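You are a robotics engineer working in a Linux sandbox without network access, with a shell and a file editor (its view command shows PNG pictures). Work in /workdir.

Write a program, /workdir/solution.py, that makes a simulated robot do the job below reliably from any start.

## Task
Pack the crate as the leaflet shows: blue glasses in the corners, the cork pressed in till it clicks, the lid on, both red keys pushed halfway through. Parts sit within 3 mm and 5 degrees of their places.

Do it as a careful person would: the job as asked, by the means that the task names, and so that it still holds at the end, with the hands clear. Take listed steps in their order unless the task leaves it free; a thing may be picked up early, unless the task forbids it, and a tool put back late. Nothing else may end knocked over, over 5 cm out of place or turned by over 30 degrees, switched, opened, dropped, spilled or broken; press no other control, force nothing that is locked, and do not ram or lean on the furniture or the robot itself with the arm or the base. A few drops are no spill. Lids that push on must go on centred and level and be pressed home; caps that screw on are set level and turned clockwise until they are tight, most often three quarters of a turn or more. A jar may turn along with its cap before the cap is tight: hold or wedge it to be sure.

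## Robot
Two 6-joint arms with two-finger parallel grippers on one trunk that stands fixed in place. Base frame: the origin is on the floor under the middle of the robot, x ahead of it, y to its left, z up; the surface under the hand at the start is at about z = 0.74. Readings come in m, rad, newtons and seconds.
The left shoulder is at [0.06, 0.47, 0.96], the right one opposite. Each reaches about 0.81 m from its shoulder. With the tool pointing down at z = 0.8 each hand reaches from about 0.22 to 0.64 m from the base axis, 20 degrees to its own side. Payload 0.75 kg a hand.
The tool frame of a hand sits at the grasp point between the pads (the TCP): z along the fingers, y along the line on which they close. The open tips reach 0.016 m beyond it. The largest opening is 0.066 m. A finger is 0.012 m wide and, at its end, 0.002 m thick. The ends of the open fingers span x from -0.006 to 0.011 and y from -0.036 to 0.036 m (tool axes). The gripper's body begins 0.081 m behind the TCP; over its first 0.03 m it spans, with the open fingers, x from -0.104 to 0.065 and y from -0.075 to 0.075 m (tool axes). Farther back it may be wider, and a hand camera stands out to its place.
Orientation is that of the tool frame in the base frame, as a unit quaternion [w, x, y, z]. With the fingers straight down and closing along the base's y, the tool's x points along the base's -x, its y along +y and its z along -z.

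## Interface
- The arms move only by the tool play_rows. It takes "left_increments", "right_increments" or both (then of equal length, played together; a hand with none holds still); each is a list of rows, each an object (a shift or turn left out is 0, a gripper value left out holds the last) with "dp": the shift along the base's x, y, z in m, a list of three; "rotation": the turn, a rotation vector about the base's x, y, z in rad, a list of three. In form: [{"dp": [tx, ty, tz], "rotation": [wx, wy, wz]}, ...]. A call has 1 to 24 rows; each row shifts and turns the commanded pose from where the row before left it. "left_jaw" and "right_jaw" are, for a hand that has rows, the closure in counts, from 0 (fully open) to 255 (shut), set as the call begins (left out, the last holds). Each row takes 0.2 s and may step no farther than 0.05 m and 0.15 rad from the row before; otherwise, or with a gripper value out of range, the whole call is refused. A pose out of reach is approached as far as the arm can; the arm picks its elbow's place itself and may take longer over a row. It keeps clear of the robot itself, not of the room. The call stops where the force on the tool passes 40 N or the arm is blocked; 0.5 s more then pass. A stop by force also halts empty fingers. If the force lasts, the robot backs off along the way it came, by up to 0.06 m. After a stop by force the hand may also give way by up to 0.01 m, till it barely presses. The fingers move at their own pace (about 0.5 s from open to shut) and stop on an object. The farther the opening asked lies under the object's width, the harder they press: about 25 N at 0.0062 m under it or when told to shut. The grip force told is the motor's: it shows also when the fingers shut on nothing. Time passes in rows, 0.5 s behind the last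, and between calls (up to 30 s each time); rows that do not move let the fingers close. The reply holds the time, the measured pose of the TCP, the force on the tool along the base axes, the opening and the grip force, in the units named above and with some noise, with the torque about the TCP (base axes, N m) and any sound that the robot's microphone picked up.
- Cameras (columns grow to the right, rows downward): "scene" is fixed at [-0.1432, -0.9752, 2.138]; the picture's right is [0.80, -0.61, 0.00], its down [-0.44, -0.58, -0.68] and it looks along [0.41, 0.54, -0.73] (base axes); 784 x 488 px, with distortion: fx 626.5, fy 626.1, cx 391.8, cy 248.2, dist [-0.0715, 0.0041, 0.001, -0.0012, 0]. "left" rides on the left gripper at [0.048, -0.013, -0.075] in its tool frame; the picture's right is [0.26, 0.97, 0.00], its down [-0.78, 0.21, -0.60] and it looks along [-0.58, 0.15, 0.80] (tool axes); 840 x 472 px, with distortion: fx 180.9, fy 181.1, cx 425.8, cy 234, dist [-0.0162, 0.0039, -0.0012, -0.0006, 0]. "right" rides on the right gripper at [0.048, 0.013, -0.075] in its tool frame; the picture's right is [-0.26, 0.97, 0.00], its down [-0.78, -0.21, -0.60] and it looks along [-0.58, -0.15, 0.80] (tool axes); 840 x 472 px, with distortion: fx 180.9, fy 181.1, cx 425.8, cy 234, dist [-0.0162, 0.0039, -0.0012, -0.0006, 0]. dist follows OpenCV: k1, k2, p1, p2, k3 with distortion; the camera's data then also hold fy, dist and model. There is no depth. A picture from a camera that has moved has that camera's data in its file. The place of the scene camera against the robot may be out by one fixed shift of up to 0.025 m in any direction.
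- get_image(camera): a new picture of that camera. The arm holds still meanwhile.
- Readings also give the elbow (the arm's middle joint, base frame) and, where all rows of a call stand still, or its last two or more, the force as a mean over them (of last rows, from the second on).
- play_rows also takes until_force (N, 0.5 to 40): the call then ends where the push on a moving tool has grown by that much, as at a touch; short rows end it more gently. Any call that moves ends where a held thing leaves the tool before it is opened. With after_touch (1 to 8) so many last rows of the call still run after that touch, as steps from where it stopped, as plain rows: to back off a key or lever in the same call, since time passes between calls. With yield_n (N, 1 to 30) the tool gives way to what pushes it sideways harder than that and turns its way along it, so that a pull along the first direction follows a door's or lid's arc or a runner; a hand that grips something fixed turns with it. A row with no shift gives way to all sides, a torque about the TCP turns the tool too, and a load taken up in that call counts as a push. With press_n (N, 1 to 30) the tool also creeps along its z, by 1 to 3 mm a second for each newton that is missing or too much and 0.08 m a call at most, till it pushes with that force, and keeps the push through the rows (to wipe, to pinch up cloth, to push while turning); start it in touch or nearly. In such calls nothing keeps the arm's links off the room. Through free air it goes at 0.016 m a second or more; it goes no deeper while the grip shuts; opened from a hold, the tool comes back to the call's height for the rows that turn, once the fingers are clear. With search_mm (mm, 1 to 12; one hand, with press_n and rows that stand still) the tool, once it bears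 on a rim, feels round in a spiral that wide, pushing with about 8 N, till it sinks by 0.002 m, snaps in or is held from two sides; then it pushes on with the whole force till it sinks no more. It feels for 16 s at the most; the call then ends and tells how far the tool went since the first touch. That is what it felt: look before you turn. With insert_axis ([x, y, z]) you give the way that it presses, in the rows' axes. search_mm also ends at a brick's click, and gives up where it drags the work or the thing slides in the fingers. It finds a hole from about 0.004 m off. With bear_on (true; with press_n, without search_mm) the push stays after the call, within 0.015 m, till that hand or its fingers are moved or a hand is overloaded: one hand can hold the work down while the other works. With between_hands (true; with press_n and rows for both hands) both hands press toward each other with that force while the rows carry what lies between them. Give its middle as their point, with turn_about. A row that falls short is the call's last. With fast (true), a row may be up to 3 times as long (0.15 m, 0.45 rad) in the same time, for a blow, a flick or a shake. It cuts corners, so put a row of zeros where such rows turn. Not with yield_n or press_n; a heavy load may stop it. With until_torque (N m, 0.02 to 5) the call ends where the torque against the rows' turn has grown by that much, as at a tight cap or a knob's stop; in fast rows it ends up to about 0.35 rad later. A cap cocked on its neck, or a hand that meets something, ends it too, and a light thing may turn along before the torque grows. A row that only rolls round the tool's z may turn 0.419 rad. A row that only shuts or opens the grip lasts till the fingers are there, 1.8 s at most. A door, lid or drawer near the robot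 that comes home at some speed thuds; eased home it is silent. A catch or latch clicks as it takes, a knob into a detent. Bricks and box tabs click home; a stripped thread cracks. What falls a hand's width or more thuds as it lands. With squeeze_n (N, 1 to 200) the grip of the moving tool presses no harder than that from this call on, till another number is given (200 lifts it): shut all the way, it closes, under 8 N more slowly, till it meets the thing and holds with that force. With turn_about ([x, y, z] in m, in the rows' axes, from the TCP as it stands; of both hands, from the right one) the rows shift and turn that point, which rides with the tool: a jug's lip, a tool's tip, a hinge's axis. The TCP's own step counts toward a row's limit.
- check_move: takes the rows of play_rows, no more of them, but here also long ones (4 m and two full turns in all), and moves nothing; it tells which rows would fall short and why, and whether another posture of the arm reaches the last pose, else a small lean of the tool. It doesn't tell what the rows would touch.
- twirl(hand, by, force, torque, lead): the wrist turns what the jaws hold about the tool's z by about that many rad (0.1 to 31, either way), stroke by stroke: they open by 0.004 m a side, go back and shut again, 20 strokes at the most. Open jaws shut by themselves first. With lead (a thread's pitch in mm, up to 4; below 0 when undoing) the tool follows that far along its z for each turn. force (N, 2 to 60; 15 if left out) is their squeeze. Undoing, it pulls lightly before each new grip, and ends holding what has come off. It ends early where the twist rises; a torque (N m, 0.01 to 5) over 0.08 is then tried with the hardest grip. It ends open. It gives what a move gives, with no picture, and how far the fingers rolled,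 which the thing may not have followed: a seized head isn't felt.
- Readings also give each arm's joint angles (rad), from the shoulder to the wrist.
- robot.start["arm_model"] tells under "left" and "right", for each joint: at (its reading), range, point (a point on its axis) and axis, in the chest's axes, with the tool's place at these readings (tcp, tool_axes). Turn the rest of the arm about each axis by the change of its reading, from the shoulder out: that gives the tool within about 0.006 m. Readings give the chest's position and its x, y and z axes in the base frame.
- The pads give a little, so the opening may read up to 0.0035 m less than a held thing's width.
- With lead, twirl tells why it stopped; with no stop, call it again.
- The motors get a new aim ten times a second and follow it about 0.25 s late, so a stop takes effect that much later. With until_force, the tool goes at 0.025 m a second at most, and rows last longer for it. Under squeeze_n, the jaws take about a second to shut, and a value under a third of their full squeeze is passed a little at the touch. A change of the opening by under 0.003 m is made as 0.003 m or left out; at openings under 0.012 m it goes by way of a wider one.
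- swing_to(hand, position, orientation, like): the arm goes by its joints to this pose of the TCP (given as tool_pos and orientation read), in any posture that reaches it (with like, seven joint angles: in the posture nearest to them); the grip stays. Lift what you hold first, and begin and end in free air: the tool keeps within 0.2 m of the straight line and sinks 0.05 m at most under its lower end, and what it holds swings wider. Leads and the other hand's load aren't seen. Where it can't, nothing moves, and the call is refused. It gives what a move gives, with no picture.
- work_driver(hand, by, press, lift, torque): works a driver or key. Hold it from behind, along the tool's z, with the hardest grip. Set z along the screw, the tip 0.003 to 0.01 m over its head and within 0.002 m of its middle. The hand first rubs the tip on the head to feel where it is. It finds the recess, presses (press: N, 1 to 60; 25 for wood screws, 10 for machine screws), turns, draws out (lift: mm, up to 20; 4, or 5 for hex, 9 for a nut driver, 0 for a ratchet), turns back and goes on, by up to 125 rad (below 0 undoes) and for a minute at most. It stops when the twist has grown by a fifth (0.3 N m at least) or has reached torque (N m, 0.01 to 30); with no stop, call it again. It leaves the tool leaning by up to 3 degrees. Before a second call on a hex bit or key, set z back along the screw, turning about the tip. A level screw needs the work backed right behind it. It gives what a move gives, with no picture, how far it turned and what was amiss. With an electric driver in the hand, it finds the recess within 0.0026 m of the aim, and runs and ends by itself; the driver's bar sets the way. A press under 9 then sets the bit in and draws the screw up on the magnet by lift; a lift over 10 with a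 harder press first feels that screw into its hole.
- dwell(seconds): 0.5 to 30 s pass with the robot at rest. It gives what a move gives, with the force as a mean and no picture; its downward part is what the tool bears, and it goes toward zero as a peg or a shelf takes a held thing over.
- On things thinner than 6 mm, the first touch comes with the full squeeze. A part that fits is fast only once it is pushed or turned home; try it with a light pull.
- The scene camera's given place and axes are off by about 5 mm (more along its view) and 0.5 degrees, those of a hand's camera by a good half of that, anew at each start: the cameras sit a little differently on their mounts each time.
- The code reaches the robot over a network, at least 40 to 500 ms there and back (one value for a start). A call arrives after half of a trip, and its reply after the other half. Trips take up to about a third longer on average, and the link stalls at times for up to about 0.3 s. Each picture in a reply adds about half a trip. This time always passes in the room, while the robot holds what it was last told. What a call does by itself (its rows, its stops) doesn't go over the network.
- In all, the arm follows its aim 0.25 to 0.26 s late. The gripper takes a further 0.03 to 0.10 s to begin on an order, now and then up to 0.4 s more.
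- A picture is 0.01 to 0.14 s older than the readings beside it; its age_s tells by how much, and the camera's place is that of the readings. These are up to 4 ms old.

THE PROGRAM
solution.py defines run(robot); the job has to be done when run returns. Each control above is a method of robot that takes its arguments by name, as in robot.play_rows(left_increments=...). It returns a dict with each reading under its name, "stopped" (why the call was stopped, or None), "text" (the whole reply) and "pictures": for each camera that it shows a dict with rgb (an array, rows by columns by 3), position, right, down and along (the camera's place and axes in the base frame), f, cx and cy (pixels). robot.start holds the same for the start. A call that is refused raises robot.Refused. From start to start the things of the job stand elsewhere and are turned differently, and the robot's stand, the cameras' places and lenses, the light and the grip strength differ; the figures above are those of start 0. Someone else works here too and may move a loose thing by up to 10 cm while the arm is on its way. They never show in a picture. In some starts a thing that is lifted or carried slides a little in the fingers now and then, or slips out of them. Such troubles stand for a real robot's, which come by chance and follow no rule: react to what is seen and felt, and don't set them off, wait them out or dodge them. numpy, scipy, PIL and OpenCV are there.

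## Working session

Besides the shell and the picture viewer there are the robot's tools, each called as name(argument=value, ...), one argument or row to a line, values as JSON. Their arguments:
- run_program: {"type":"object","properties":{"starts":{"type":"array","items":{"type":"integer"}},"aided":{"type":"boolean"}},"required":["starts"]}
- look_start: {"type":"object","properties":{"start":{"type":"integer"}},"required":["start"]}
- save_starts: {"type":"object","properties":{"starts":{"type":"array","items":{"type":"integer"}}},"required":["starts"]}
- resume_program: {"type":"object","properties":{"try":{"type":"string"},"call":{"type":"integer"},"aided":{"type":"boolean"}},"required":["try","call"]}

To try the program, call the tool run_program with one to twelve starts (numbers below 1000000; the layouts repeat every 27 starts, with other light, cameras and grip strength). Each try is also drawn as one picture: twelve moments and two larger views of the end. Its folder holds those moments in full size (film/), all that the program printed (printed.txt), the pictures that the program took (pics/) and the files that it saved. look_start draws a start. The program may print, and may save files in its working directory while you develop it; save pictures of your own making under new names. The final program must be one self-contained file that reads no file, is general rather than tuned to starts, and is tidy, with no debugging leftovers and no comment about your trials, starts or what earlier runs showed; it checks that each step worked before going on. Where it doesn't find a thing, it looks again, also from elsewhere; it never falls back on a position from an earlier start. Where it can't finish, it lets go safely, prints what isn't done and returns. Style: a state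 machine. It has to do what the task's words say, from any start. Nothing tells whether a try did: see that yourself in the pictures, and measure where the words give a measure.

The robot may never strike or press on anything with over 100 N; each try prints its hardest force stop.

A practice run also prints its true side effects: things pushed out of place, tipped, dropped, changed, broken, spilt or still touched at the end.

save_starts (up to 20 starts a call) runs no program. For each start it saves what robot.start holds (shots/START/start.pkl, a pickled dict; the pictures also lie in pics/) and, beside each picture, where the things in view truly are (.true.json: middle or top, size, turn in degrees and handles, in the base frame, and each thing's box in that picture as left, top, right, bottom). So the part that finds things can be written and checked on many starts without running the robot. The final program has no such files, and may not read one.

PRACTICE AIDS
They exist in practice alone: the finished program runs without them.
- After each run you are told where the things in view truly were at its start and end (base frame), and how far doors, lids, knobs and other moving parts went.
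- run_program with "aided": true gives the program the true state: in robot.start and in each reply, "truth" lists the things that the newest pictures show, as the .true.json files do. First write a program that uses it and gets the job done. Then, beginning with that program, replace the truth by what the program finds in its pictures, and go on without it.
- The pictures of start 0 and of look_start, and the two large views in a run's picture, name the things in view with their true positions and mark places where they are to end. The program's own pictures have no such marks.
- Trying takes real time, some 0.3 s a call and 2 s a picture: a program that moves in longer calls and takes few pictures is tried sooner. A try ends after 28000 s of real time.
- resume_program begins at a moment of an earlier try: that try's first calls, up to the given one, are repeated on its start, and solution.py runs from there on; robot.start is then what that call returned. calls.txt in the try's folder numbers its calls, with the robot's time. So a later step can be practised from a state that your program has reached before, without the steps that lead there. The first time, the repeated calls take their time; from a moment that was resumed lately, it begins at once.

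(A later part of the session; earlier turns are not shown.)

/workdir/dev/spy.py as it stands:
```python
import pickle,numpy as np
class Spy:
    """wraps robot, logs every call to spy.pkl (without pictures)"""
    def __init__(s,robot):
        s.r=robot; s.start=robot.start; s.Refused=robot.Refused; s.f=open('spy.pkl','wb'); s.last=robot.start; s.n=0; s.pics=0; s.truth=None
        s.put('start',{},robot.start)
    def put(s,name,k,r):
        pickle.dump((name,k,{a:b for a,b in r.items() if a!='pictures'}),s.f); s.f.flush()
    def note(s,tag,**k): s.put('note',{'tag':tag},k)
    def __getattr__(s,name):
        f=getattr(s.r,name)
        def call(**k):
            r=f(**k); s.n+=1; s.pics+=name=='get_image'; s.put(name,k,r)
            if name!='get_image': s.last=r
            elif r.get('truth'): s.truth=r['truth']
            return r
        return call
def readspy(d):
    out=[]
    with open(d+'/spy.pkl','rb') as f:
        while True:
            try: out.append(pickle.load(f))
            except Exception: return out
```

```bash
cd /workdir && cat src/g_world.py
```

```text
# ---------------------------------------------------------------- what stands on the table

WOOD, BROWN = Tint(29, 14, 0.27, 0.12), Tint(19, 18, 0.14, 0.08)
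RED, GREEN, BLUE, ORANGE = Tint(3, 11, 0.38, 0.15), Tint(130, 22, 0.3, 0.1), Tint(228, 22, 0.25, 0.15), Tint(22, 14, 0.42, 0.25)


def resting(shape, degrees):
    """The pose in which a shape, tipped about its y axis, touches a level top with its middle over the origin."""
    pose = frame(rotation=about_y(degrees * DEG))
    return shifted(pose, -apply(pose, shape.middle) * (1, 1, 0) - apply(pose, shape.vertices)[:, 2].min() * EZ)


def is_tipped(pose):
    return bool(tilt_of(pose) > 25 * DEG)


def nearest_alike(kind, pose, like):
    """Of the poses that fill a place, the one turned most nearly like another."""
    angle = yaw_of(inverse(pose) @ like)
    return pose @ flat(0, 0, 0, angle - wrap(angle, kind.period) if kind.period else angle)


def squared(kind, pose):
    """Of the poses that look the same, one that is upright or tipped about its y axis."""
    if kind.shape is KEY and pose[2, 2] < 0:
        pose = pose @ frame(rotation=about_y(np.pi))
    downward = frame(rotation=about_y(np.pi / 2 if pose[2, 2] > -0.9 else np.pi))
    return nearest_alike(kind, pose, downward) if is_tipped(pose) else pose


class Kind:
    """A sort of thing. `period` is the turn after which it looks the same, 0 if round; `tips` are the tilts at which it can lie.

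    `proof` is the least support of its edges, and the least share of its tint, at which it counts as found.
    `doubles` are the turns about its middle by which a fit may be wrong and still look nearly right.
    """

    def __init__(self, name, shape, tint, period, tips=(), wobble=0.7 * DEG, proof=(0.44, 0), tight=False, doubles=((180, 0, 0),)):
        self.name, self.shape, self.tint, self.period = name, shape, tint, period
        self.wobble, self.proof, self.tight = wobble, proof, tight
        self.rests = [resting(shape, degrees) for degrees in (0, *tips)]
        self.doubles = [frame(shape.middle, turn(np.array(degrees) * DEG)) @ frame(-shape.middle) for degrees in doubles]

    def guesses(self, pose):
        return [pose] + [squared(self, pose @ double) for double in self.doubles]


class Kinds:
    crate = Kind("crate", CRATE, WOOD, np.pi, doubles=[(0, 0, 90)])
    rack = Kind("rack", RACK, WOOD, 2 * np.pi, doubles=[(0, 0, 90), (0, 0, 180), (0, 0, -90)])
    tray = Kind("tray", TRAY, None, np.pi)
    leaflet = Kind("leaflet", LEAFLET, None, 2 * np.pi)
    slots_up = Kind("divider with its slots up", SLOTS_UP, None, np.pi, [45, 90], 2 * DEG, (0.64, 0), tight=True)
    slots_down = Kind("divider with its slots down", SLOTS_DOWN, None, np.pi, [45, 90], 2 * DEG, (0.64, 0), tight=True)
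    flask = Kind("flask", FLASK, GREEN, 0, [90], 8 * DEG)
    corked = Kind("corked flask", CORKED, GREEN, 0, [90], 4 * DEG)
    cork = Kind("cork", CORK, BROWN, 0, [61, 90], 4 * DEG, (0.57, 0.7))
    blue = Kind("blue glass", GLASS, BLUE, 0, [87.4])
    orange = Kind("orange glass", GLASS, ORANGE, 0, [87.4])
    lid = Kind("lid", LID, WOOD, np.pi, proof=(0.58, 0), tight=True, doubles=[(0, 0, 90)])
    key = Kind("key", KEY, RED, np.pi, [90], 7 * DEG, (0.56, 0.88), doubles=[(0, 90, 0)])


Part = namedtuple("Part", "shape pose")


class Thing:
    """One thing, at a pose relative to what carries it: an arm, another thing or the room."""

    def __init__(self, kind, local, parent=None):
        self.kind, self.shape, self.local, self.parent = kind, kind.shape, local, parent
        self.grasp = None  # how it was last taken
        self.place = None  # the place in the crate that it fills

    @property
    def pose(self):
        return self.local if self.parent is None else self.parent.pose @ self.local

    @property
    def middle(self):
        return apply(self.pose, self.shape.middle)

    @property
    def tight(self):
        """Whether it sits in the slots of another thing."""
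        return self.kind.tight and isinstance(self.parent, Thing) and tilt_of(self.local) < 6 * DEG

    def put(self, pose, parent=None):
        self.local, self.parent = pose if parent is None else inverse(parent.pose) @ pose, parent


def gap(shape, pose, other, other_pose, most):
    """The distance between two shapes, up to `most`."""
    between = inverse(pose) @ other_pose
    if size(apply(between, other.middle) - shape.middle) < shape.radius + other.radius + most:
        for solid, points in ((shape, apply(between, other.wire)), (other, apply(inverse(between), shape.wire))):
            points = points[((points > solid.low - most) & (points < solid.high + most)).all(1)]
            if len(points):
                most = min(most, solid.distance(points).min())
    return most


def foot(shape, pose):
    """The height of a shape's lowest point."""
    return apply(pose, shape.vertices)[:, 2].min()


def shown(view, shape, pose, others):
    """The share of a shape that a view shows."""
    return view.shows(apply(inverse(view.pose) @ pose, shape.cloud[0]), in_view(view, others)).mean()


def in_view(view, things):
    """Things as shapes with poses in a camera's axes."""
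    back = inverse(view.pose)
    return [(thing.shape, back @ thing.pose) for thing in things]


Match = namedtuple("Match", "pose support tint count view")


def merit(match):
    return match.support * min(match.tint + 0.3, 1)


class Chart(Picture):
    """The table seen from straight above, pieced together from views."""

    CELL, CORNER, CELLS = 3 * MM, np.array([0.15, -0.66]), (250, 440)

    def __init__(self, views, level=TABLE + 16 * MM):
        self.level, self.places = level, self.CORNER + self.CELL * np.moveaxis(np.indices(self.CELLS), 0, -1)
        points = np.dstack([self.places, np.full(self.CELLS, level)]).reshape(-1, 3)
        colour, total = np.full((len(points), 3), 5e-7), np.full(len(points), 1e-6)
        for view in views:
            seen = apply(inverse(view.pose), points)
            weight = ((view.pose[2, 3] - level) / (seen * seen).sum(1)) ** 4
            good = weight > 0.5
            good[good] = view.shows(seen[good])
            colour += (weight * good)[:, None] * view.sample(view.project(seen).reshape(*self.CELLS, 2)).reshape(-1, 3)
            total += weight * good
        super().__init__((colour / total[:, None]).reshape(*self.CELLS, 3).astype(np.float32))

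    def footprint(self, points, middle, cells):
        """The outline of points, filled, in a picture whose corner lies at `middle` less half its size."""
        image = np.zeros(cells, np.uint8)
        corners = ((points[:, :2] - middle) / self.CELL + np.array(cells) // 2)[:, ::-1]
        cv2.fillConvexPoly(image, cv2.convexHull((corners * 16).round().astype(np.int32)), 255, cv2.LINE_AA, 4)
        return image.astype(np.float32) / 255

    def seeds(self, kind, rest, taken, count, over=()):
        """Poses at which the chart has the kind's tint and outline: away from the taken things, and over some others."""
        yaws = np.arange(0, np.pi if is_tipped(rest) else kind.period + 1e-9, 10 * DEG)
        free = np.ones(self.CELLS, np.float32)
        for thing in (*taken, *over):
            covered = self.footprint(apply(thing.pose, thing.shape.vertices), self.places[self.CELLS[0] // 2, self.CELLS[1] // 2], self.CELLS)
            free *= covered if thing in over else 1 - covered
        stain, grain, scores = self.stain(kind.tint or WOOD) * free, self.grain(0.7) * free[..., None], []
        for yaw in yaws:
            inner = self.footprint(apply(flat(0, 0, 0, yaw) @ rest, kind.shape.vertices), 0, [2 * int(kind.shape.radius / self.CELL) + 13] * 2)
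            outer = cv2.dilate(inner, np.ones((9, 9))) - cv2.dilate(inner, np.ones((3, 3)))
            rim = Picture(np.dstack([inner] * 3)).grain(0.7)
            rim = rim / np.linalg.norm(rim, axis=2).sum()
            scores.append(cv2.filter2D(stain, -1, inner / inner.sum() - 0.6 * outer / outer.sum())
                          + sum(cv2.filter2D(grain[..., k], -1, 1.5 * rim[..., k]) for k in range(2)))
        scores, seeds = np.array(scores), []
        while len(seeds) < count and scores.max() > 0.3:
            k, row, column = np.unravel_index(scores.argmax(), scores.shape)
            seeds.append(flat(*self.places[row, column], yaw=yaws[k]) @ rest)
            near = np.linalg.norm(self.places - self.places[row, column], axis=2) < 0.8 * kind.shape.radius
            scores[:, near] = 0
        return seeds


class World:
    """The things that have been found."""

    def __init__(self):
        self.things = []

    def all(self, *kinds):
        return [thing for thing in self.things if thing.kind in kinds]

    def one(self, kind):
        return next(iter(self.all(kind)), None)

    def add(self, kind, pose, parent=None):
        self.things.append(Thing(kind, pose, parent))
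        return self.things[-1]

    def apart_from(self, *things):
        return [thing for thing in self.things if thing not in things]

    def load(self, arm):
        return next((thing for thing in self.things if thing.parent is arm), None)

    def missing(self, places):
        """How many things of each kind have yet to be found for these places, the largest kinds first."""
        kinds = sorted({place.kind for place in places}, key=lambda kind: (-kind.shape.radius, kind.name))
        counts = {kind: sum(place.kind is kind for place in places) - sum(not thing.place for thing in self.all(kind)) for kind in kinds}
        return {kind: count for kind, count in counts.items() if count > 0}

    def under(self, point):
        """The crate or the rack, if a point lies over it."""
        return next((base for base in self.all(Kinds.crate, Kinds.rack) if (abs(apply(inverse(base.pose), point)[:2]) < base.shape.high[:2]).all()), None)

    def whole(self, thing, without=None):
        """A thing and those that sit tightly in it, and a kind for what they make together."""
        group = [thing] + [other for other in self.things if other.parent is thing and other.tight and other is not without]
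        kind = copy(thing.kind)
        if group[1:]:
            kind.shape = joined([(thing.shape, np.eye(4))] + [(other.shape, other.local) for other in group[1:]])
        return group, kind

    def match(self, kind, pose, views, spread, others, most=4):
        """Fits a thing near a pose to the views that show it best."""
        centre = frame(apply(pose, kind.shape.middle))
        sights = []
        for view in views:
            back, share = inverse(view.pose), shown(view, kind.shape, pose, others)
            if share > 0.15:
                sight = view, kind.shape, back @ centre, inverse(centre) @ pose, in_view(view, others)
                sights.append((share / size(centre[:3, 3] - view.pose[:3, 3]) ** 2, sight))
        sights = [sight for _, sight in sorted(sights, key=lambda entry: -entry[0])[:most]]
        if not sights:
            return Match(pose, 0.0, 0.0, 0, None)
        fit = refit(sights, 1.5 * spread, hunt(sights, spread, kind.tint, 300)[[0, 6]], (4, 2.5, 2))
        pose = centre @ nudge(fit.x) @ inverse(centre) @ pose
        tint = 1.0
        if kind.tint:
            patches = [(Patch(view, shape, kind.tint, outer @ nudge(fit.x) @ inner, around), outer @ nudge(fit.x) @ inner) for view, shape, outer, inner, around in sights]
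            tint = np.average([patch.means(seen[None])[0][0] for patch, seen in patches], weights=[patch.share + 1e-6 for patch, _ in patches])
        return Match(pose, fit.support, tint, fit.count, sights[0][0])

    def candidates(self, kind, chart, views, count, others, hints=(), rough=False):
        """Matches of an upright kind at hinted poses or apart from other things, best first. Rough views are uncalibrated, and used singly."""
        big = kind.shape.radius > 0.05
        taken = [thing for thing in others if (big or thing.kind not in (Kinds.rack, Kinds.tray)) and not isinstance(thing.parent, Arm)]
        spread = np.array([7 * MM, 7 * MM, 2.5 * MM, kind.wobble, kind.wobble, 6 * DEG if kind.period else 0.1 * DEG])
        spread += rough * np.array([6 * MM, 6 * MM, 5 * MM, 2.5 * DEG, 2.5 * DEG, 0])
        most = 1 if rough else 4
        matches = [self.match(kind, hint, views, spread, others, most) for hint in hints]
        for seed in chart.seeds(kind, kind.rests[0], taken, count) if kind.tint else ():
            seed[2, 3] += TRAY_FLOOR * MM * (kind.shape is GLASS) + BOARD * MM * (not big and bool(self.under(seed[:3, 3])))
            matches += [self.match(kind, guess, views, spread, others, most) for guess in (kind.guesses(seed) if kind.period else [seed])]
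        for factor in (1, 0.5) if matches and big and kind.tint else ():
            matches += [self.match(kind, guess, views, factor * spread, others, most) for guess in kind.guesses(max(matches, key=merit).pose)]
        return sorted(matches, key=merit, reverse=True)

    def fallen(self, kind, chart, views, count):
        """Matches of a kind that lies anyhow, at about the chart's level, best first. They rest on something, and show well."""
        ground, matches = chart.level - 16 * MM, []
        taken = [thing for thing in self.things if thing.kind is kind or foot(thing.shape, thing.pose) < chart.level < thing.middle[2] - 4 * MM]
        for rest in kind.rests:
            for seed in chart.seeds(kind, rest, taken, count, self.all(Kinds.crate) if ground > TABLE + MM else ()):
                seed[2, 3] += ground - TABLE + 4 * MM
                for guess in [seed, seed @ inverse(rest) @ flat(0, 0, 0, np.pi) @ rest] if is_tipped(rest) else kind.guesses(seed):
                    match = self.match(kind, guess, views, np.repeat([8 * MM, 12 * DEG], 3), self.things)
                    matches.append(self.match(kind, match.pose, views, np.repeat([3 * MM, 4 * DEG], 3), self.things))

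        def plausible(pose):
            space = min([foot(kind.shape, pose) - TABLE] + [gap(kind.shape, pose, other.shape, other.pose, 0.02) for other in self.things])
            return -6 * MM < space < 8 * MM and max(shown(view, kind.shape, pose, self.things) for view in views) > 0.6

        return sorted((match for match in matches if match.count > 40 and plausible(match.pose)), key=merit, reverse=True)
```

```bash
cd /workdir && cat src/i_scout.py src/e_arm.py
```

```text
# ---------------------------------------------------------------- finding things

OUTLOOKS = ((0.6, 0.38), (0.33, 0.34), (0.33, 0.06), (0.55, 0.05))
RACKED = [(kind, frame((x * MM, 0, BOARD * MM))) for kind, x in zip([Kinds.slots_up] * 2 + [Kinds.slots_down] * 2, RACK_SLOTS)]


def note(*words):
    print(*words)


def levelled(pose):
    return flat(*pose[:2, 3], TABLE, yaw_of(pose))


def settled(pose):
    """The pose turned so that the axis which is most nearly plumb is plumb."""
    axis = pose[:3, abs(pose[2, :3]).argmax()]
    return stepped(pose, np.r_[0, 0, 0, np.arccos(min(abs(axis[2]), 1)) * unit(np.cross(axis * axis[2], EZ))])


class Scout:
    """Calibrates the arms, finds the things and keeps their poses up to date."""

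    def __init__(self, pilot):
        self.pilot, self.arms, self.world = pilot, pilot.arms, pilot.world
        self.calibration = None

    def look_over(self, arm, turned=0.0):
        """Views of an arm's half of the table."""
        return [view for x, y in OUTLOOKS for view in self.pilot.look_at(arm, (x, y * arm.side, TABLE), 0.28, turned * arm.side)]

    def look_round(self, arm, point, turned):
        """Views of the table round a point."""
        if size((point - arm.shoulder)[:2]) > 0.72:
            return []
        target = np.array([*point[:2], TABLE]) + 0.05 * about_z(arm.heading(point))[:, 0]
        return [view for aside in (-30 * DEG, 30 * DEG) for view in self.pilot.look_at(arm, target, 0.28, turned + aside)]

    # -- calibration

    def survey(self, turned):
        """Measures both arms' errors against the crate, and enters the crate, the rack and the leaflet. Gives the views."""
        self.world.things, self.calibration, views = [], Calibration(self.arms), []
        for arm in self.arms:
            own = self.look_over(arm, turned)
            measure_mount(arm, own)
            own = [arm.place_view(view, view.joints, view.opening) for view in own]
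            matches = self.world.candidates(Kinds.crate, Chart(own, TABLE + 23 * MM), own, 3, (), rough=True)
            note("crate", arm.hand, np.array([m.support * 100 for m in matches]))
            if not matches or matches[0].support < 0.6:
                raise Trouble("the crate is not in sight")
            pose, view = matches[0].pose, matches[0].view
            if not self.calibration.landmarks:
                self.calibration.landmarks.append(nearest_alike(Kinds.crate, levelled(pose), np.eye(4)))
            self.sight(view, nearest_alike(Kinds.crate, pose, self.calibration.landmarks[0]), 0.3)
            tour = self.tour(arm, ((35, -30, 0), (35, 60, 20), (-35, 30, 0), (-35, -70, -20)))
            if len(tour) < 2:
                raise Trouble("the crate has been moved")
            views += own + tour
        if not (self.tour(self.arms[0], ((0, 0, 0),)) or self.tour(self.arms[0], ((20, 30, 0),))):
            raise Trouble("the crate has been moved")
        views = [view.arm.place_view(view, view.joints, view.opening) for view in views]
        self.world.add(Kinds.crate, self.calibration.landmarks[0])
        rack = self.world.add(Kinds.rack, flat(0, 0))
        for kind, slot in RACKED:
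            self.world.add(kind, slot, rack)
        if not self.refind(rack, views):
            raise Trouble("the rack is not in sight")
        self.find_leaflet(views)
        return views

    def sight(self, view, pose, doubt):
        """Adds a view of the crate near a pose to the calibration, if it shows there."""
        seen, root, fit = self.calibration.locate(view, CRATE, pose, doubt * np.r_[[5 * MM] * 3, [1.5 * DEG] * 3])
        note("sight", round(fit.support, 2), fit.x[:3] / MM, fit.x[3:] / DEG)
        if fit.support > 0.64:
            self.calibration.add(view, seen, root)
        return fit.support > 0.64

    def tour(self, arm, angles):
        """Sights the crate from several sides; gives the views that showed it."""
        views = []
        for angle in angles:
            pose = self.calibration.landmarks[-1]
            views += [view for view in self.pilot.look_at(arm, pose[:3, 3] + 0.04 * EZ, 0.22, *np.array(angle) * DEG) if self.sight(view, pose, 1.0)]
        return views

    def recalibrate(self, crate):
        """Refines the arms' errors with the empty crate at a new place."""
        self.calibration.landmarks.append(crate.pose)
        for arm in self.arms:
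            self.tour(arm, ((0, 0, 0), (30, 50, 0)))
        crate.put(self.calibration.landmarks[-1])

    # -- searching

    def find_leaflet(self, views):
        spread = np.array([25 * MM, 35 * MM, 1 * MM, 0.2 * DEG, 1 * DEG, 4 * DEG])
        x, y = self.world.one(Kinds.crate).pose[:2, 3]
        matches = [self.world.match(Kinds.leaflet, flat(x + 0.2, y + aside), views, spread, self.world.things, 6) for aside in (-0.1, 0, 0.07, 0.14, 0.21)]
        match = max(matches, key=merit)
        note("leaflet", round(match.support, 2), match.pose[:3, 3] / MM)
        if match.support > 0.5:
            self.world.add(Kinds.leaflet, match.pose)

    def find_tray(self):
        """Enters the tray, if the glasses stand in two rows of four."""
        points = np.array([thing.middle[:2] for thing in self.world.all(Kinds.blue, Kinds.orange)], np.float32)
        if len(points) > 5:
            middle, sides, angle = cv2.minAreaRect(points)
            if size(np.sort(sides) - (0.066, 0.198)) < 0.02:
                self.world.add(Kinds.tray, flat(*middle, yaw=(angle + 90 * (sides[0] > sides[1])) * DEG))

    def refind(self, thing, views):
        """Searches the views for the crate or the rack, with what sits in it."""
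        group, kind = self.world.whole(thing)
        others = [other for other in self.world.apart_from(thing) if other.parent is not thing]
        level = 16 if thing.kind is Kinds.rack else LID_TOP if group[-1].kind is Kinds.lid else WALL_TOP
        matches = self.world.candidates(kind, Chart(views, TABLE + level * MM), views, 3, others)
        note("refind", kind.name, np.array([m.support * 100 for m in matches[:5]]), matches and matches[0].pose[:3, 3] / MM)
        if matches and matches[0].support > 0.56:
            thing.put(nearest_alike(kind, levelled(matches[0].pose), thing.pose))
            return True
        return False

    def enter(self, kind, places, matches):
        """Enters things of a kind where the matches are convincing, as long as the places lack some."""
        for match in matches:
            middle = apply(match.pose, kind.shape.middle)
            known = [thing for thing in self.world.things if thing.kind not in (Kinds.rack, Kinds.tray)]
            if (kind in self.world.missing(places) and match.support > kind.proof[0] and match.tint > max(kind.proof[1], 0.3 if match.support > 0.6 else 0.55)
                    and all(thing.shape.distance(apply(inverse(thing.pose), [middle]))[0] > 3 * MM for thing in known)):
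                self.world.add(kind, match.pose).put(squared(kind, match.pose), self.world.under(middle))
                note("found", kind.name, round(match.support, 2), round(match.tint, 2), middle / MM, round(tilt_of(match.pose) / DEG))

    def take_stock(self, views):
        """Checks the things that the views should show; forgets those that have gone, and finds the crate and the rack anew."""
        def in_sight(thing):
            others = self.world.apart_from(*self.world.whole(thing)[0])
            return any(size(thing.middle - view.pose[:3, 3]) < 0.36 and shown(view, thing.shape, thing.pose, others) > 0.4 for view in views)

        loose = [thing for thing in self.world.apart_from(*self.world.all(Kinds.tray, Kinds.leaflet)) if not (thing.place or thing.tight or thing.parent in self.arms)]
        gone = [thing for thing in loose if in_sight(thing) and not self.track(thing, views, 1.5)]
        self.world.things = [thing for thing in self.world.things if thing not in gone or thing.kind in (Kinds.crate, Kinds.rack)]
        for thing in self.world.all(Kinds.crate, Kinds.rack):
            if thing in gone:
                self.refind(thing, views)

    def find_missing(self, places, views):
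        """Looks for a thing for each place that has none yet."""
        chart, crate, rack = Chart(views), self.world.one(Kinds.crate), self.world.one(Kinds.rack)
        for kind, count in self.world.missing(places).items():
            hints = [crate.pose @ places[0].pose] * (places[0].kind is kind) + [rack.pose @ slot for other, slot in RACKED if other is kind]
            self.enter(kind, places, self.world.candidates(kind, chart, views, count + 3, self.world.things, hints))
        if not self.world.all(Kinds.tray):
            self.find_tray()

    def find_fallen(self, places, views):
        """Looks for missing things in any pose: on the table, and on top of the crate."""
        top = LID_TOP if any(lid.place for lid in self.world.all(Kinds.lid)) else WALL_TOP
        charts = [Chart(views, TABLE + (ground + 16) * MM) for ground in (0, top) if self.world.missing(places)]
        for kind, count in self.world.missing(places).items():
            matches = [match for chart in charts for match in self.world.fallen(kind, chart, views, count + 3)]
            self.enter(kind, places, sorted(matches, key=merit, reverse=True))

    # -- measuring

    def track(self, thing, views, doubt=1.0):
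        """Brings a thing's pose up to date; tells whether it is still there."""
        thing = thing.parent if thing.tight else thing
        group, kind = self.world.whole(thing)
        tipped = is_tipped(thing.pose)
        turns = [4 * DEG] * 3 if tipped else [kind.wobble / 2] * 2 + [2 * DEG if kind.period else 0.1 * DEG]
        spread = doubt * np.array([3.5 * MM, 3.5 * MM, (2.5 if tipped else 1.5) * MM, *turns])
        unsure = tipped or kind.rests[1:] and thing.parent is not self.world.one(Kinds.crate)
        matches = [self.world.match(kind, pose, views, spread, self.world.apart_from(*group)) for pose in (kind.guesses(thing.pose) if unsure else [thing.pose])]
        match = max(matches, key=lambda match: merit(match) + 0.03 * (match is matches[0]))
        step = difference(match.pose, thing.pose)
        note("  track", kind.name, *[round(m.support, 2) for m in matches], "tint", round(match.tint, 2), match.count, step[:3] / MM, step[3:] / DEG)
        if match.support < (0.56 if kind.shape.radius > 0.05 else 0.42) or match.tint < (0.2 if match.support > 0.55 else 0.45):
            return False
        pose = squared(kind, match.pose)
        lies_flat = thing.kind is Kinds.key and size(difference(settled(pose), pose)[3:]) < 5 * DEG
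        thing.put(settled(pose) if lies_flat else pose, thing.parent)
        return True

    def compare(self, thing, views, pivot, spread):
        """Fits a thing and the crate at once. Gives the crate's pose as the first view has it, or None if the thing does not show."""
        crate = self.world.one(Kinds.crate)
        group, whole = self.world.whole(crate, thing)
        loose = [other for other in self.world.apart_from(thing, *group) if other.parent is crate]
        centre, pose = frame(crate.middle), thing.pose
        shift = np.array([2 * MM, 2 * MM, 1.5 * MM, 0.4 * DEG, 0.4 * DEG, 0.7 * DEG])
        hiding, about = [in_view(view, loose) for view in views], inverse(centre) @ crate.pose

        def poses(x):
            return pivot @ nudge(x[:6]) @ inverse(pivot) @ pose, centre @ nudge(x[6:12]) @ about

        def scene(x):
            mine, its = poses(x)
            parts = []
            for k, view in enumerate(views):
                back = inverse(centre @ nudge(x[12:] * k) @ inverse(centre) @ view.pose)
                a, b = (thing.shape, back @ mine), (whole.shape, back @ its)
                parts += [(view, *a, [b] + hiding[k]), (view, *b, [a] + hiding[k])]
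            return parts

        start = np.zeros(18)
        first = scene(start)
        mine = [(view, shape, seen @ inverse(pose) @ pivot, inverse(pivot) @ pose, others) for view, shape, seen, others in first[::2]]
        its = [(view, shape, seen @ inverse(about), about, others) for view, shape, seen, others in first[1::2]]
        starts = [np.r_[a, b, np.zeros(6)] for a, b in zip(hunt(mine, spread, thing.kind.tint, 300)[[0, 6]], hunt(its, shift, None, 200)[[0, 4]])]
        spreads = np.r_[1.5 * spread, 1.5 * shift, shift]
        fit = max((Fit(scene, spreads, x).refine((3, 2)) for x in starts + [start]), key=lambda fit: sum(fit.supports)).refine((2,))
        counts = np.array([trace.count for trace in fit.traces]).reshape(-1, 2) + 1e-6
        supports = (np.reshape(fit.supports, (-1, 2)) * counts).sum(0) / counts.sum(0)
        note("  compare", *["%d/%d" % (100 * s, t.count) for s, t in zip(fit.supports, fit.traces)], *(fit.x.reshape(3, 6) / np.repeat([MM, DEG], 3)))
        if supports[1] < 0.52:
            raise Trouble("the crate is not where it was")
        if supports[0] < 0.5:
            return None
        found, seen = poses(fit.x)
        crate.put(levelled(seen))
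        thing.put(found if thing.parent in self.arms else crate.pose @ inverse(seen) @ found, thing.parent)
        return seen
# ---------------------------------------------------------------- arms

UPPER_ARM, ELBOW_OFFSET, FOREARM, WRIST = 0.30594, 0.1974, 0.3, 0.1997
JOINT_LOW = np.array([-3.0, -1.7, 0.3, -2.6, 0.15, -2.9])
JOINT_HIGH = np.array([3.0, 1.205, 3.0, 2.6, 2.1, 2.9])
TURNABOUT = np.array([1, 1, 3, 2, 2, 2]) * MM
STIFFNESS = np.array([240, 240, 200, 140, 140, 100])
FULL_OPENING = 0.066
FLICK = np.array([0, 0, 0, 0, 0, 0.017])  # more than the dead band of the robot's own solver, which then solves anew


def about_z(angle):
    c, s = np.cos(angle), np.sin(angle)
    return np.array([[c, -s, 0], [s, c, 0], [0, 0, 1]])


def about_y(angle):
    c, s = np.cos(angle), np.sin(angle)
    return np.array([[c, 0, s], [0, 1, 0], [-s, 0, c]])


def pointing(heading, lean=0.0, roll=0.0):
    """Tool axes: fingers down, leaning towards the heading, then rolled about themselves."""
    return about_z(heading) @ about_y(np.pi - lean) @ about_z(roll)


class Arm:
    """One arm. It takes and gives true poses; the motors' readings and soft joints stay inside."""

    def __init__(self, robot, hand):
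        self.robot, self.hand = robot, hand
        self.side = 1 if hand == "left" else -1
        self.shoulder = np.array([0.06, 0.47 * self.side, 0.96])
        self.signs = np.array([-1, 1, 1, -1, 1, -1]) if hand == "left" else np.ones(6)
        self.errors = np.zeros(9)
        axes = np.array([[0.256 * self.side, 0.96666, 0], [-0.7759, 0.20527 * self.side, -0.5965], [-0.5765, 0.1531 * self.side, 0.8026]])
        self.mount = frame((0.048, -0.013 * self.side, -0.075), turn(turn_of(axes.T)))
        self.learnt = np.zeros((2, 6))
        self.slack = np.zeros(6)
        self.aim = self.view = None
        self.calls = 0  # since the robot's aim was last known exactly; it drifts a little with each
        self.heard, self.gentle = "", False
        self._read(robot.start)
        self.told_mount = inverse(self._forward(self.joints)) @ View(robot.start["pictures"][hand]).pose

    # -- kinematics

    def _forward(self, joints):
        waist = about_z(joints[0])
        forearm = waist @ about_y(joints[1] + joints[2])
        axes = forearm @ about_z(joints[3]) @ about_y(joints[4]) @ about_z(joints[5])
        upper = waist @ about_y(joints[1] + ELBOW_OFFSET)[:, 2]
        return frame(self.shoulder + UPPER_ARM * upper + FOREARM * forearm[:, 2] + WRIST * axes[:, 2], axes)

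    def _jacobian(self, joints, point=(0, 0, 0)):
        here = self._forward(joints) @ frame(point)
        return np.array([difference(self._forward(joints + step) @ frame(point), here) for step in np.eye(6) * 1e-5]).T / 1e-5

    def pose_at(self, joints, errors=None):
        """The tool's true pose at these readings; `errors` are joint offsets and the stand's shift."""
        errors = self.errors if errors is None else errors
        return shifted(self._forward(joints + errors[:6]), errors[6:])

    @property
    def pose(self):
        return self.pose_at(self.joints)

    def stretch(self, pose):
        """Distance from the shoulder to the wrist."""
        return size(pose[:3, 3] - WRIST * pose[:3, 2] - self.shoulder - self.errors[6:])

    def solve(self, pose, reach=0.603):
        """The readings at which the tool truly has this pose, or None."""
        wrist = pose[:3, 3] - WRIST * pose[:3, 2] - self.shoulder - self.errors[6:]
        span = size(wrist)
        if not 0.12 < span < reach:
            return None
        waist, slope = np.arctan2(wrist[1], wrist[0]), np.arccos(wrist[2] / span)
        upper = slope - np.arccos((UPPER_ARM**2 + span**2 - FOREARM**2) / (2 * UPPER_ARM * span)) - ELBOW_OFFSET
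        fore = slope + np.arccos((FOREARM**2 + span**2 - UPPER_ARM**2) / (2 * FOREARM * span))
        rest = (about_z(waist) @ about_y(fore)).T @ pose[:3, :3]
        angles = np.arctan2(rest[1, 2], rest[0, 2]), np.arccos(np.clip(rest[2, 2], -1, 1)), np.arctan2(rest[2, 1], -rest[2, 0])
        joints = np.array([waist, upper, fore - upper, *angles]) - self.errors[:6]
        return joints if (joints > JOINT_LOW).all() and (joints < JOINT_HIGH).all() else None

    def strain(self, pose):
        """How awkward a pose is: 0 for an easy one, infinite for one out of reach."""
        joints, stretch = self.solve(pose, 0.6), self.stretch(pose)
        if joints is None or stretch < 0.27 or joints[4] < 0.25:
            return np.inf
        excess = [(stretch - 0.56) / 0.025, (0.38 - stretch) / 0.05, (0.9 - joints[4]) / 0.4, (abs(joints[5]) - 1.6) / 1.0]
        return (np.clip(excess, 0, None) ** 2).sum()

    def heading(self, point):
        return np.arctan2(point[1] - self.shoulder[1], point[0] - self.shoulder[0])

    # -- soft joints

    def _read(self, reply):
        joints = np.delete(reply[self.hand + "_joint angles"], 2) * self.signs
        miss = reply[self.hand + "_tool_pos"] - self._forward(joints)[:3, 3]
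        self.joints = joints + np.linalg.pinv(self._jacobian(joints)[:3], 0.05) @ miss
        self.opening = reply[self.hand + "_grip_width"]
        self.force = np.array(reply[self.hand + "_force"])
        self.heard += str(reply.get("heard") or "")
        self.reply = reply

    def _lag(self, joints, slack):
        """How far the aim must lead each joint; `slack` is -1 or 1 for a joint that moves that way."""
        forearm = FOREARM * np.sin(joints[1] + joints[2])
        wrist = UPPER_ARM * np.sin(joints[1] + ELBOW_OFFSET) + forearm
        back = np.array([-2.7, -3.6 - 85 * wrist, -6.6 - 25 * forearm, -2.5, -5, -3]) * MM + self.learnt[0]
        ahead = np.array([2.9, 8 - 25 * wrist, 1, 2.3, 1, 3.2]) * MM + self.learnt[1]
        return (back + ahead) / 2 + slack * (ahead - back) / 2

    def _send(self, aims, **options):
        """Plays the aims as rows, split where one would be too long."""
        rows = []
        for aim in aims:
            step = difference(self._forward(aim), self._forward(self.aim))
            count = int(max(size(step[:3]) / 0.049, size(step[3:]) / 0.147)) + 1
            rows += [{"dp": (step[:3] / count).tolist(), "rotation": (step[3:] / count).tolist()}] * count
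            self.aim = aim
        for first in range(0, len(rows), 24):
            self._read(self.robot.play_rows(**{self.hand + "_increments": rows[first:first + 24]}, **options))
            self.calls += 1
            if self.reply["stopped"]:
                self.slack = np.zeros(6)
                self.aim = self.joints + self._lag(self.joints, self.slack)
                raise Trouble(f"the {self.hand} arm was stopped: {self.reply['stopped']}")

    def follow(self, path, free=True):
        """Goes along a list of readings, leading each joint by its lag."""
        before, aims, travel = self.joints, [], np.zeros(6)
        extra = self.aim - before - self._lag(before, self.slack)
        for joints in path:
            step = joints - before
            travel = np.where(step * travel < 0, 0, travel) + step
            slack = (self.slack + step / TURNABOUT).clip(-1, 1)
            if not aims and abs(slack - self.slack)[1] > 0.7:
                aims += [before + self._lag(before, 0.85 * slack) + extra] * 2
            extra = extra * np.exp(-abs(step) / 0.04)
            self.slack, before = slack, joints
            aims.append(joints + self._lag(joints, slack) + extra)
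        self._send(aims + aims[-1:])
        self.short = size(difference(self.pose_at(path[-1]), self.pose)[:3])
        if self.short > 0.025:
            self.swing(self.joints)
            raise Trouble(f"the {self.hand} arm fell short")
        if free and abs(travel[1]) > 0.05:
            self.learnt[int(travel[1] > 0), 1] += 0.4 * np.clip(path[-1][1] - self.joints[1], -0.02, 0.02)

    def line(self, pose, pace=0.015, free=True):
        """Moves the tool straight to a pose, by `pace` a row."""
        here = self.pose
        step = difference(pose, here)
        count = int(max(size(step[:3]) / pace, size(step[3:]) / (5 * pace))) + 1
        path = [self.solve(stepped(here, step * (k + 1) / count), 0.6055) for k in range(count)]
        if any(joints is None for joints in path):
            raise Trouble(f"the {self.hand} arm cannot go straight there")
        self.follow(path, free)

    def sweep(self, start, goal):
        """Readings on the way between two sets of them, eased at both ends."""
        step = difference(self.pose_at(goal), self.pose_at(start))
        count = int(max(size(step[:3]) / 0.028, size(step[3:]) / 0.1, size(goal - start) / 0.13)) + 2
        share = np.arange(1, count + 1) / count
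        return list(start + np.outer(share - np.sin(2 * np.pi * share) / 14, goal - start))

    def creep(self, pose, point, across=0.9 * MM, lever=0.03):
        """Comes down onto a pose in small steps, unless held up, while the wrist takes out the sideways miss at a point of the tool."""
        scale, owed = np.array([1, 1, 0.1]), 0
        for _ in range(12):
            here = self.pose @ frame(point)
            miss = difference(pose @ frame(point), here)
            if miss[2] > -1.2 * MM and size(miss[:2]) + lever * abs(miss[5]) < across or owed > 8 * MM:
                break
            slopes = self._jacobian(self.joints + self.errors[:6], point)
            onward = np.r_[miss[:2] * (size(miss[:2]) > 3 * MM), np.clip(miss[2] + 0.8 * MM, -2.5 * MM, 0), 0, 0, 0]
            step = np.linalg.solve(slopes.T @ slopes + 0.02**2 * np.eye(6), slopes.T @ onward)
            wrist, wanted = slopes[[0, 1, 5], 3:] * scale[:, None], (miss - onward)[[0, 1, 5]] * scale
            step[3:] += 0.6 * np.linalg.solve(wrist.T @ wrist + 0.03**2 * np.eye(3), wrist.T @ wanted).clip(-0.02, 0.02)
            aim = self.aim + step
            self._send([aim - FLICK, aim, aim])
            owed = max(owed + apply(self.pose, point)[2] - here[2, 3] - onward[2], 0)
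            across += 0.05 * MM

    def press(self, force, point):
        """Bears straight down at a point of the tool for a moment."""
        rest = self.aim
        give = -force * self._jacobian(self.joints + self.errors[:6], point)[2] / STIFFNESS
        self._send([rest + give * share for share in (*np.arange(1, 9) / 8, 1, 1, 1, 0.6, 0.3, 0, 0)])

    def swing(self, joints):
        """Lets the robot swing the arm through free air, which also makes its aim known."""
        aim = joints + self._lag(joints, 0)
        pose, like = self._forward(aim), np.insert(aim * self.signs, 2, 0)
        quaternion = np.roll(Rotation.from_matrix(pose[:3, :3]).as_quat(), 1)
        self._read(self.robot.swing_to(hand=self.hand, position=pose[:3, 3].tolist(), orientation=quaternion.tolist(), like=like.tolist()))
        self.aim, self.slack, self.calls = aim, np.zeros(6), 0

    def jaws(self, opening, gently=False):
        options = {self.hand + "_jaw": int(np.clip(round(255 * (1 - opening / FULL_OPENING)), 0, 255))}
        if gently != self.gentle:
            options["squeeze_n"], self.gentle = 10 if gently else 200, gently
        self._send([self.aim] * (8 if gently else 4), **options)

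    def grips(self, width):
        return max(width - 4.5 * MM, 0.6 * MM) < self.opening < width + 3.5 * MM and self.reply[self.hand + "_finger_force"] > 3

    # -- camera

    def look(self):
        view = View(self.robot.get_image(camera=self.hand)["pictures"][self.hand])
        crept = difference(view.pose @ inverse(self.told_mount), self._forward(self.joints))
        self.joints = self.joints + np.linalg.pinv(self._jacobian(self.joints), 0.01) @ crept
        self.view = self.place_view(view, self.joints, self.opening)
        return view

    def place_view(self, view, joints, opening):
        """Gives a view its camera's pose, as far as the arm's errors are known by now."""
        view.arm, view.joints, view.opening = self, joints, opening
        view.pose = self.pose_at(joints) @ self.mount
        view.screens = [(fingers(round(opening / MM)), inverse(self.mount))]
        return view
```

```bash
cd /workdir && cat dev/show.py dev/x3.py dev/inject.py dev/mode.py; grep -n "trouble\|take \|found" runs/018_start60/log.txt | cut -c1-200 | tail -32
```

```text
import sys,re,glob
pat=r'take|trouble|INJECT|found|TRUE|check|not done|END|Error|Traceback|down|File' if len(sys.argv)<3 else sys.argv[2]
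for f in sorted(glob.glob(f'/workdir/runs/{sys.argv[1]}*/log.txt')):
    print('==',f.split('/')[-2]); started=False
    for l in open(f):
        started|=' take ' in l or 'trouble' in l or 'Trace' in l
        if started and re.search(pat,l) and 'not done' not in l: print(l.rstrip()[:190])
import sys,time,pickle,traceback,os,re; sys.path.insert(0,'/workdir/dev')
from spy import Spy
np.set_printoptions(precision=1,suppress=True,linewidth=200,formatter={'float':lambda x:'%.1f'%x})
def _save(job,state,path):
    names={id(v):k for k,v in globals().items() if isinstance(v,(Shape,type))}; names.update({id(v):'Kinds.'+k for k,v in vars(Kinds).items() if isinstance(v,Kind)})
    class P(pickle.Pickler):
        def persistent_id(s,o):
            if o is job.robot: return 'robot'
            if isinstance(o,np.ndarray) and o.size>200000: return 'none'
            if getattr(o,'__name__','')=='note' and callable(o): return 'none'
            if isinstance(o,(Shape,type,Kind)) and id(o) in names: return names[id(o)]
    with open(path,'wb') as f: P(f).dump((job,state))
def _load(path,robot):
    class U(pickle.Unpickler):
        def persistent_load(s,k): return robot if k=='robot' else None if k=='none' else eval(k)
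    return U(open(path,'rb')).load()
def run(robot):
    robot=Spy(robot); log=open('log.txt','w'); state=None
    def note(*w): print('%4d %3d %4.0f'%(robot.n,robot.pics,robot.last['time']),*w,file=log,flush=True)
    if robot.start.get('time',robot.start['pictures'] and 1)>0.5:
        start=re.search(r'start(\d+)',os.getcwd()).group(1)
        path=[l.strip() for l in open('/workdir/dev/resume.txt') if f'start{start}/' in l][-1]
        job,state=_load(path,robot); robot.n=int(os.path.basename(path).split('_')[0]); robot.last={'time':0}
    else:
        job=Job(robot)
        exec(open('/workdir/dev/mode.py').read())
    globals()['note']=note; os.makedirs('ck',exist_ok=True)
    def wrap_state(name):
        f=getattr(Job,name)
        def g(self):
            _save(self,name,'ck/%d_%s.pkl'%(robot.n,name)); r=f(self)
            if name in('check','put_down') and robot.truth:
                thing=self.plan.thing; T=robot.truth; c=[t for t in T if 'plywood crate' in t['name']]
                t=min((t for t in T if t['name']!='plywood crate'),key=lambda t:size(t['centre']-thing.middle))
                if c and name=='check':
                    C=nearest_alike(Kinds.crate,flat(*c[0]['centre'][:2],yaw=(c[0]['yaw']+90)*DEG),self.crate.pose)
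                    note('  TRUE',t['name'],apply(inverse(C),t['centre'])/MM,'yaw',wrap(t['yaw']-c[0]['yaw'],180),'tilt',t['tilt'],'crate',difference(self.crate.pose,C)[[0,1,5]]/(MM,MM,DEG))
                else: note('  TRUE',t['name'],np.array(t['centre'])/MM,t['yaw'],t['tilt'])
            return r
        g.__name__=name; setattr(Job,name,g)
    for name in('choose','carry','enter','check','put_down','recover','search','inspect','finish'): wrap_state(name)
    follow=Arm.follow
    def f2(self,path,free=True):
        follow(self,path,free)
        if self.short>.009: note('  short',self.hand,round(self.short/MM),free,self.pose[:3,3]/MM)
    Arm.follow=f2
    try: job.run(state and getattr(job,state))
    except Exception: note(traceback.format_exc())
    note('END cpu',time.process_time())
# exec'd inside run(): SPEC = {start: (kinds kept in todo or None, [(kind name, nth lift, phase, share)])}
_start=int(re.search(r'start(\d+)',os.getcwd()).group(1))
if _start in SPEC:
    _keep,_drops=SPEC[_start]
    if _keep is not None:
        job.todo=[job.todo[i] for i in _keep]+[p for i,p in enumerate(job.todo) if i not in _keep]
        _rest=len(job.todo)-len(_keep); _choose=Job.choose
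        def choose(self):
            return self.finish if len(self.todo)<=_rest else _choose(self)
        Job.choose=choose
    def _install(job=job,drops=list(_drops)):
        lifts={}; st={'n':None}; grip0=Job.grip; follow0=Arm.follow
        def grip(self):
            k=self.plan.thing.kind.name; st['n']=0; st['kind']=k; st['counted']=False
            return grip0(self)
        grip.__name__='grip'; Job.grip=grip
        def follow(self,path,free=True):
            load=job.world.load(self)
            if load is not None and st['n'] is not None:
                if not st['counted']: lifts[st['kind']]=lifts.get(st['kind'],0)+1; st['counted']=True
                st['n']+=1
                for d in drops:
                    if d[0] in st['kind'] and d[1]==lifts[st['kind']] and d[2]==st['n']:
                        drops.remove(d); cut=max(1,int(len(path)*d[3]))
                        follow0(self,path[:cut],free); note('INJECT drop',st['kind'],self.pose[:3,3]/MM)
                        self._send([self.aim]*4,**{self.hand+'_jaw':0}); self._send([self.aim]*4,**{self.hand+'_jaw':255})
                        raise Trouble('injected slip')
            follow0(self,path,free)
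        Arm.follow=follow
    _install()
SPEC={60:([6,7,8,9],[('blue',1,2,.6),('blue',4,3,.3)]),
      61:([6,7,10,11],[('blue',1,2,1),('orange',1,2,.5)]),
      62:([0,1,2],[('slots up',1,3,.3)]),
      63:([4,5],[('flask',1,3,.3),('cork',1,2,1)])}
exec(open('/workdir/dev/inject.py').read(),{**globals(),'job':job,'SPEC':SPEC,'note':note})
34:  72  33  166 found orange glass 0.49 0.89 [527.3 -311.5 779.0] 1
35:  72  33  166 found flask 0.5 0.93 [395.1 305.6 771.0] 1
36:  72  33  166 found key 0.75 0.98 [389.2 128.5 748.4] 1
37:  72  33  166 found key 0.69 0.98 [371.6 231.9 748.6] 1
38:  72  33  166 found cork 0.65 0.96 [437.9 371.3 749.5] 3
39:  72  33  166 take key left 2.9 [389.2 128.5 748.4] lean 5 stretch 0.504 to [270.0 200.0 748.0]
46: 102  36  230 take crate left 1.2 [562.7 24.3 797.8] lean 20 stretch 0.569 to [310.0 0.0 740.0]
55: 129  43  282 take blue glass right 1.1 [593.4 -179.8 778.1] lean 20 stretch 0.566 to [365.2 56.0 747.5]
60: 143  45  305 trouble: injected slip
69: 151  47  318 found blue glass 0.68 0.68 [589.8 -181.4 781.4] 0
70: 151  47  318 take blue glass right 1.1 [589.8 -181.4 781.4] lean 20 stretch 0.565 to [365.2 56.0 747.5]
81: 174  52  357 take blue glass left 2.6 [360.6 55.3 781.4] lean 10 stretch 0.487 to [365.4 56.5 747.5]
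92: 200  57  404 take blue glass right 0.9 [591.0 -246.0 779.7] lean 22 stretch 0.524 to [256.4 55.4 747.5]
97: 220  59  442 trouble: injected slip
105: 227  61  453 found blue glass 0.57 0.9 [535.3 10.7 763.0] 102
106: 227  61  453 take blue glass right 0.9 [592.7 -314.7 777.3] lean 20 stretch 0.502 to [256.4 55.4 747.5]
117: 252  66  501 take blue glass left 3.0 [248.3 54.9 781.5] lean 0 stretch 0.463 to [252.6 55.0 747.5]
128: 285  71  556 take blue glass right 1.1 [593.5 -381.6 777.0] lean 10 stretch 0.512 to [366.4 -55.3 747.5]
139: 312  76  608 take blue glass right 2.6 [359.2 -53.9 782.1] lean 10 stretch 0.478 to [361.8 -55.1 747.5]
150: 340  81  653 take blue glass left 16.5 [535.3 10.7 763.0] lean 40 stretch 0.507 to [270.0 -260.0 740.0]
152: 348  82  674 trouble: the blue glass is out of reach
164: 368  90  744 take blue glass left 11.7 [532.9 20.6 758.1] lean 30 stretch 0.534 to [270.0 -260.0 740.0]
168: 384  92  788 trouble: the left arm fell short
169: 386  92  792 trouble: there is no free way for the left hand
170: 387  92  793 trouble: there is no free way for the left hand
171: 388  92  794 trouble: there is no free way for the left hand
172: 389  92  796 trouble: there is no free way for the left hand
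173: 390  92  798 trouble: there is no free way for the left hand
174: 391  92  799 trouble: there is no free way for the left hand
175: 394  92  805 trouble: the left arm fell short
176: 398  92  811 trouble: the left arm fell short
177: 402  92  818 trouble: the left arm fell short
```

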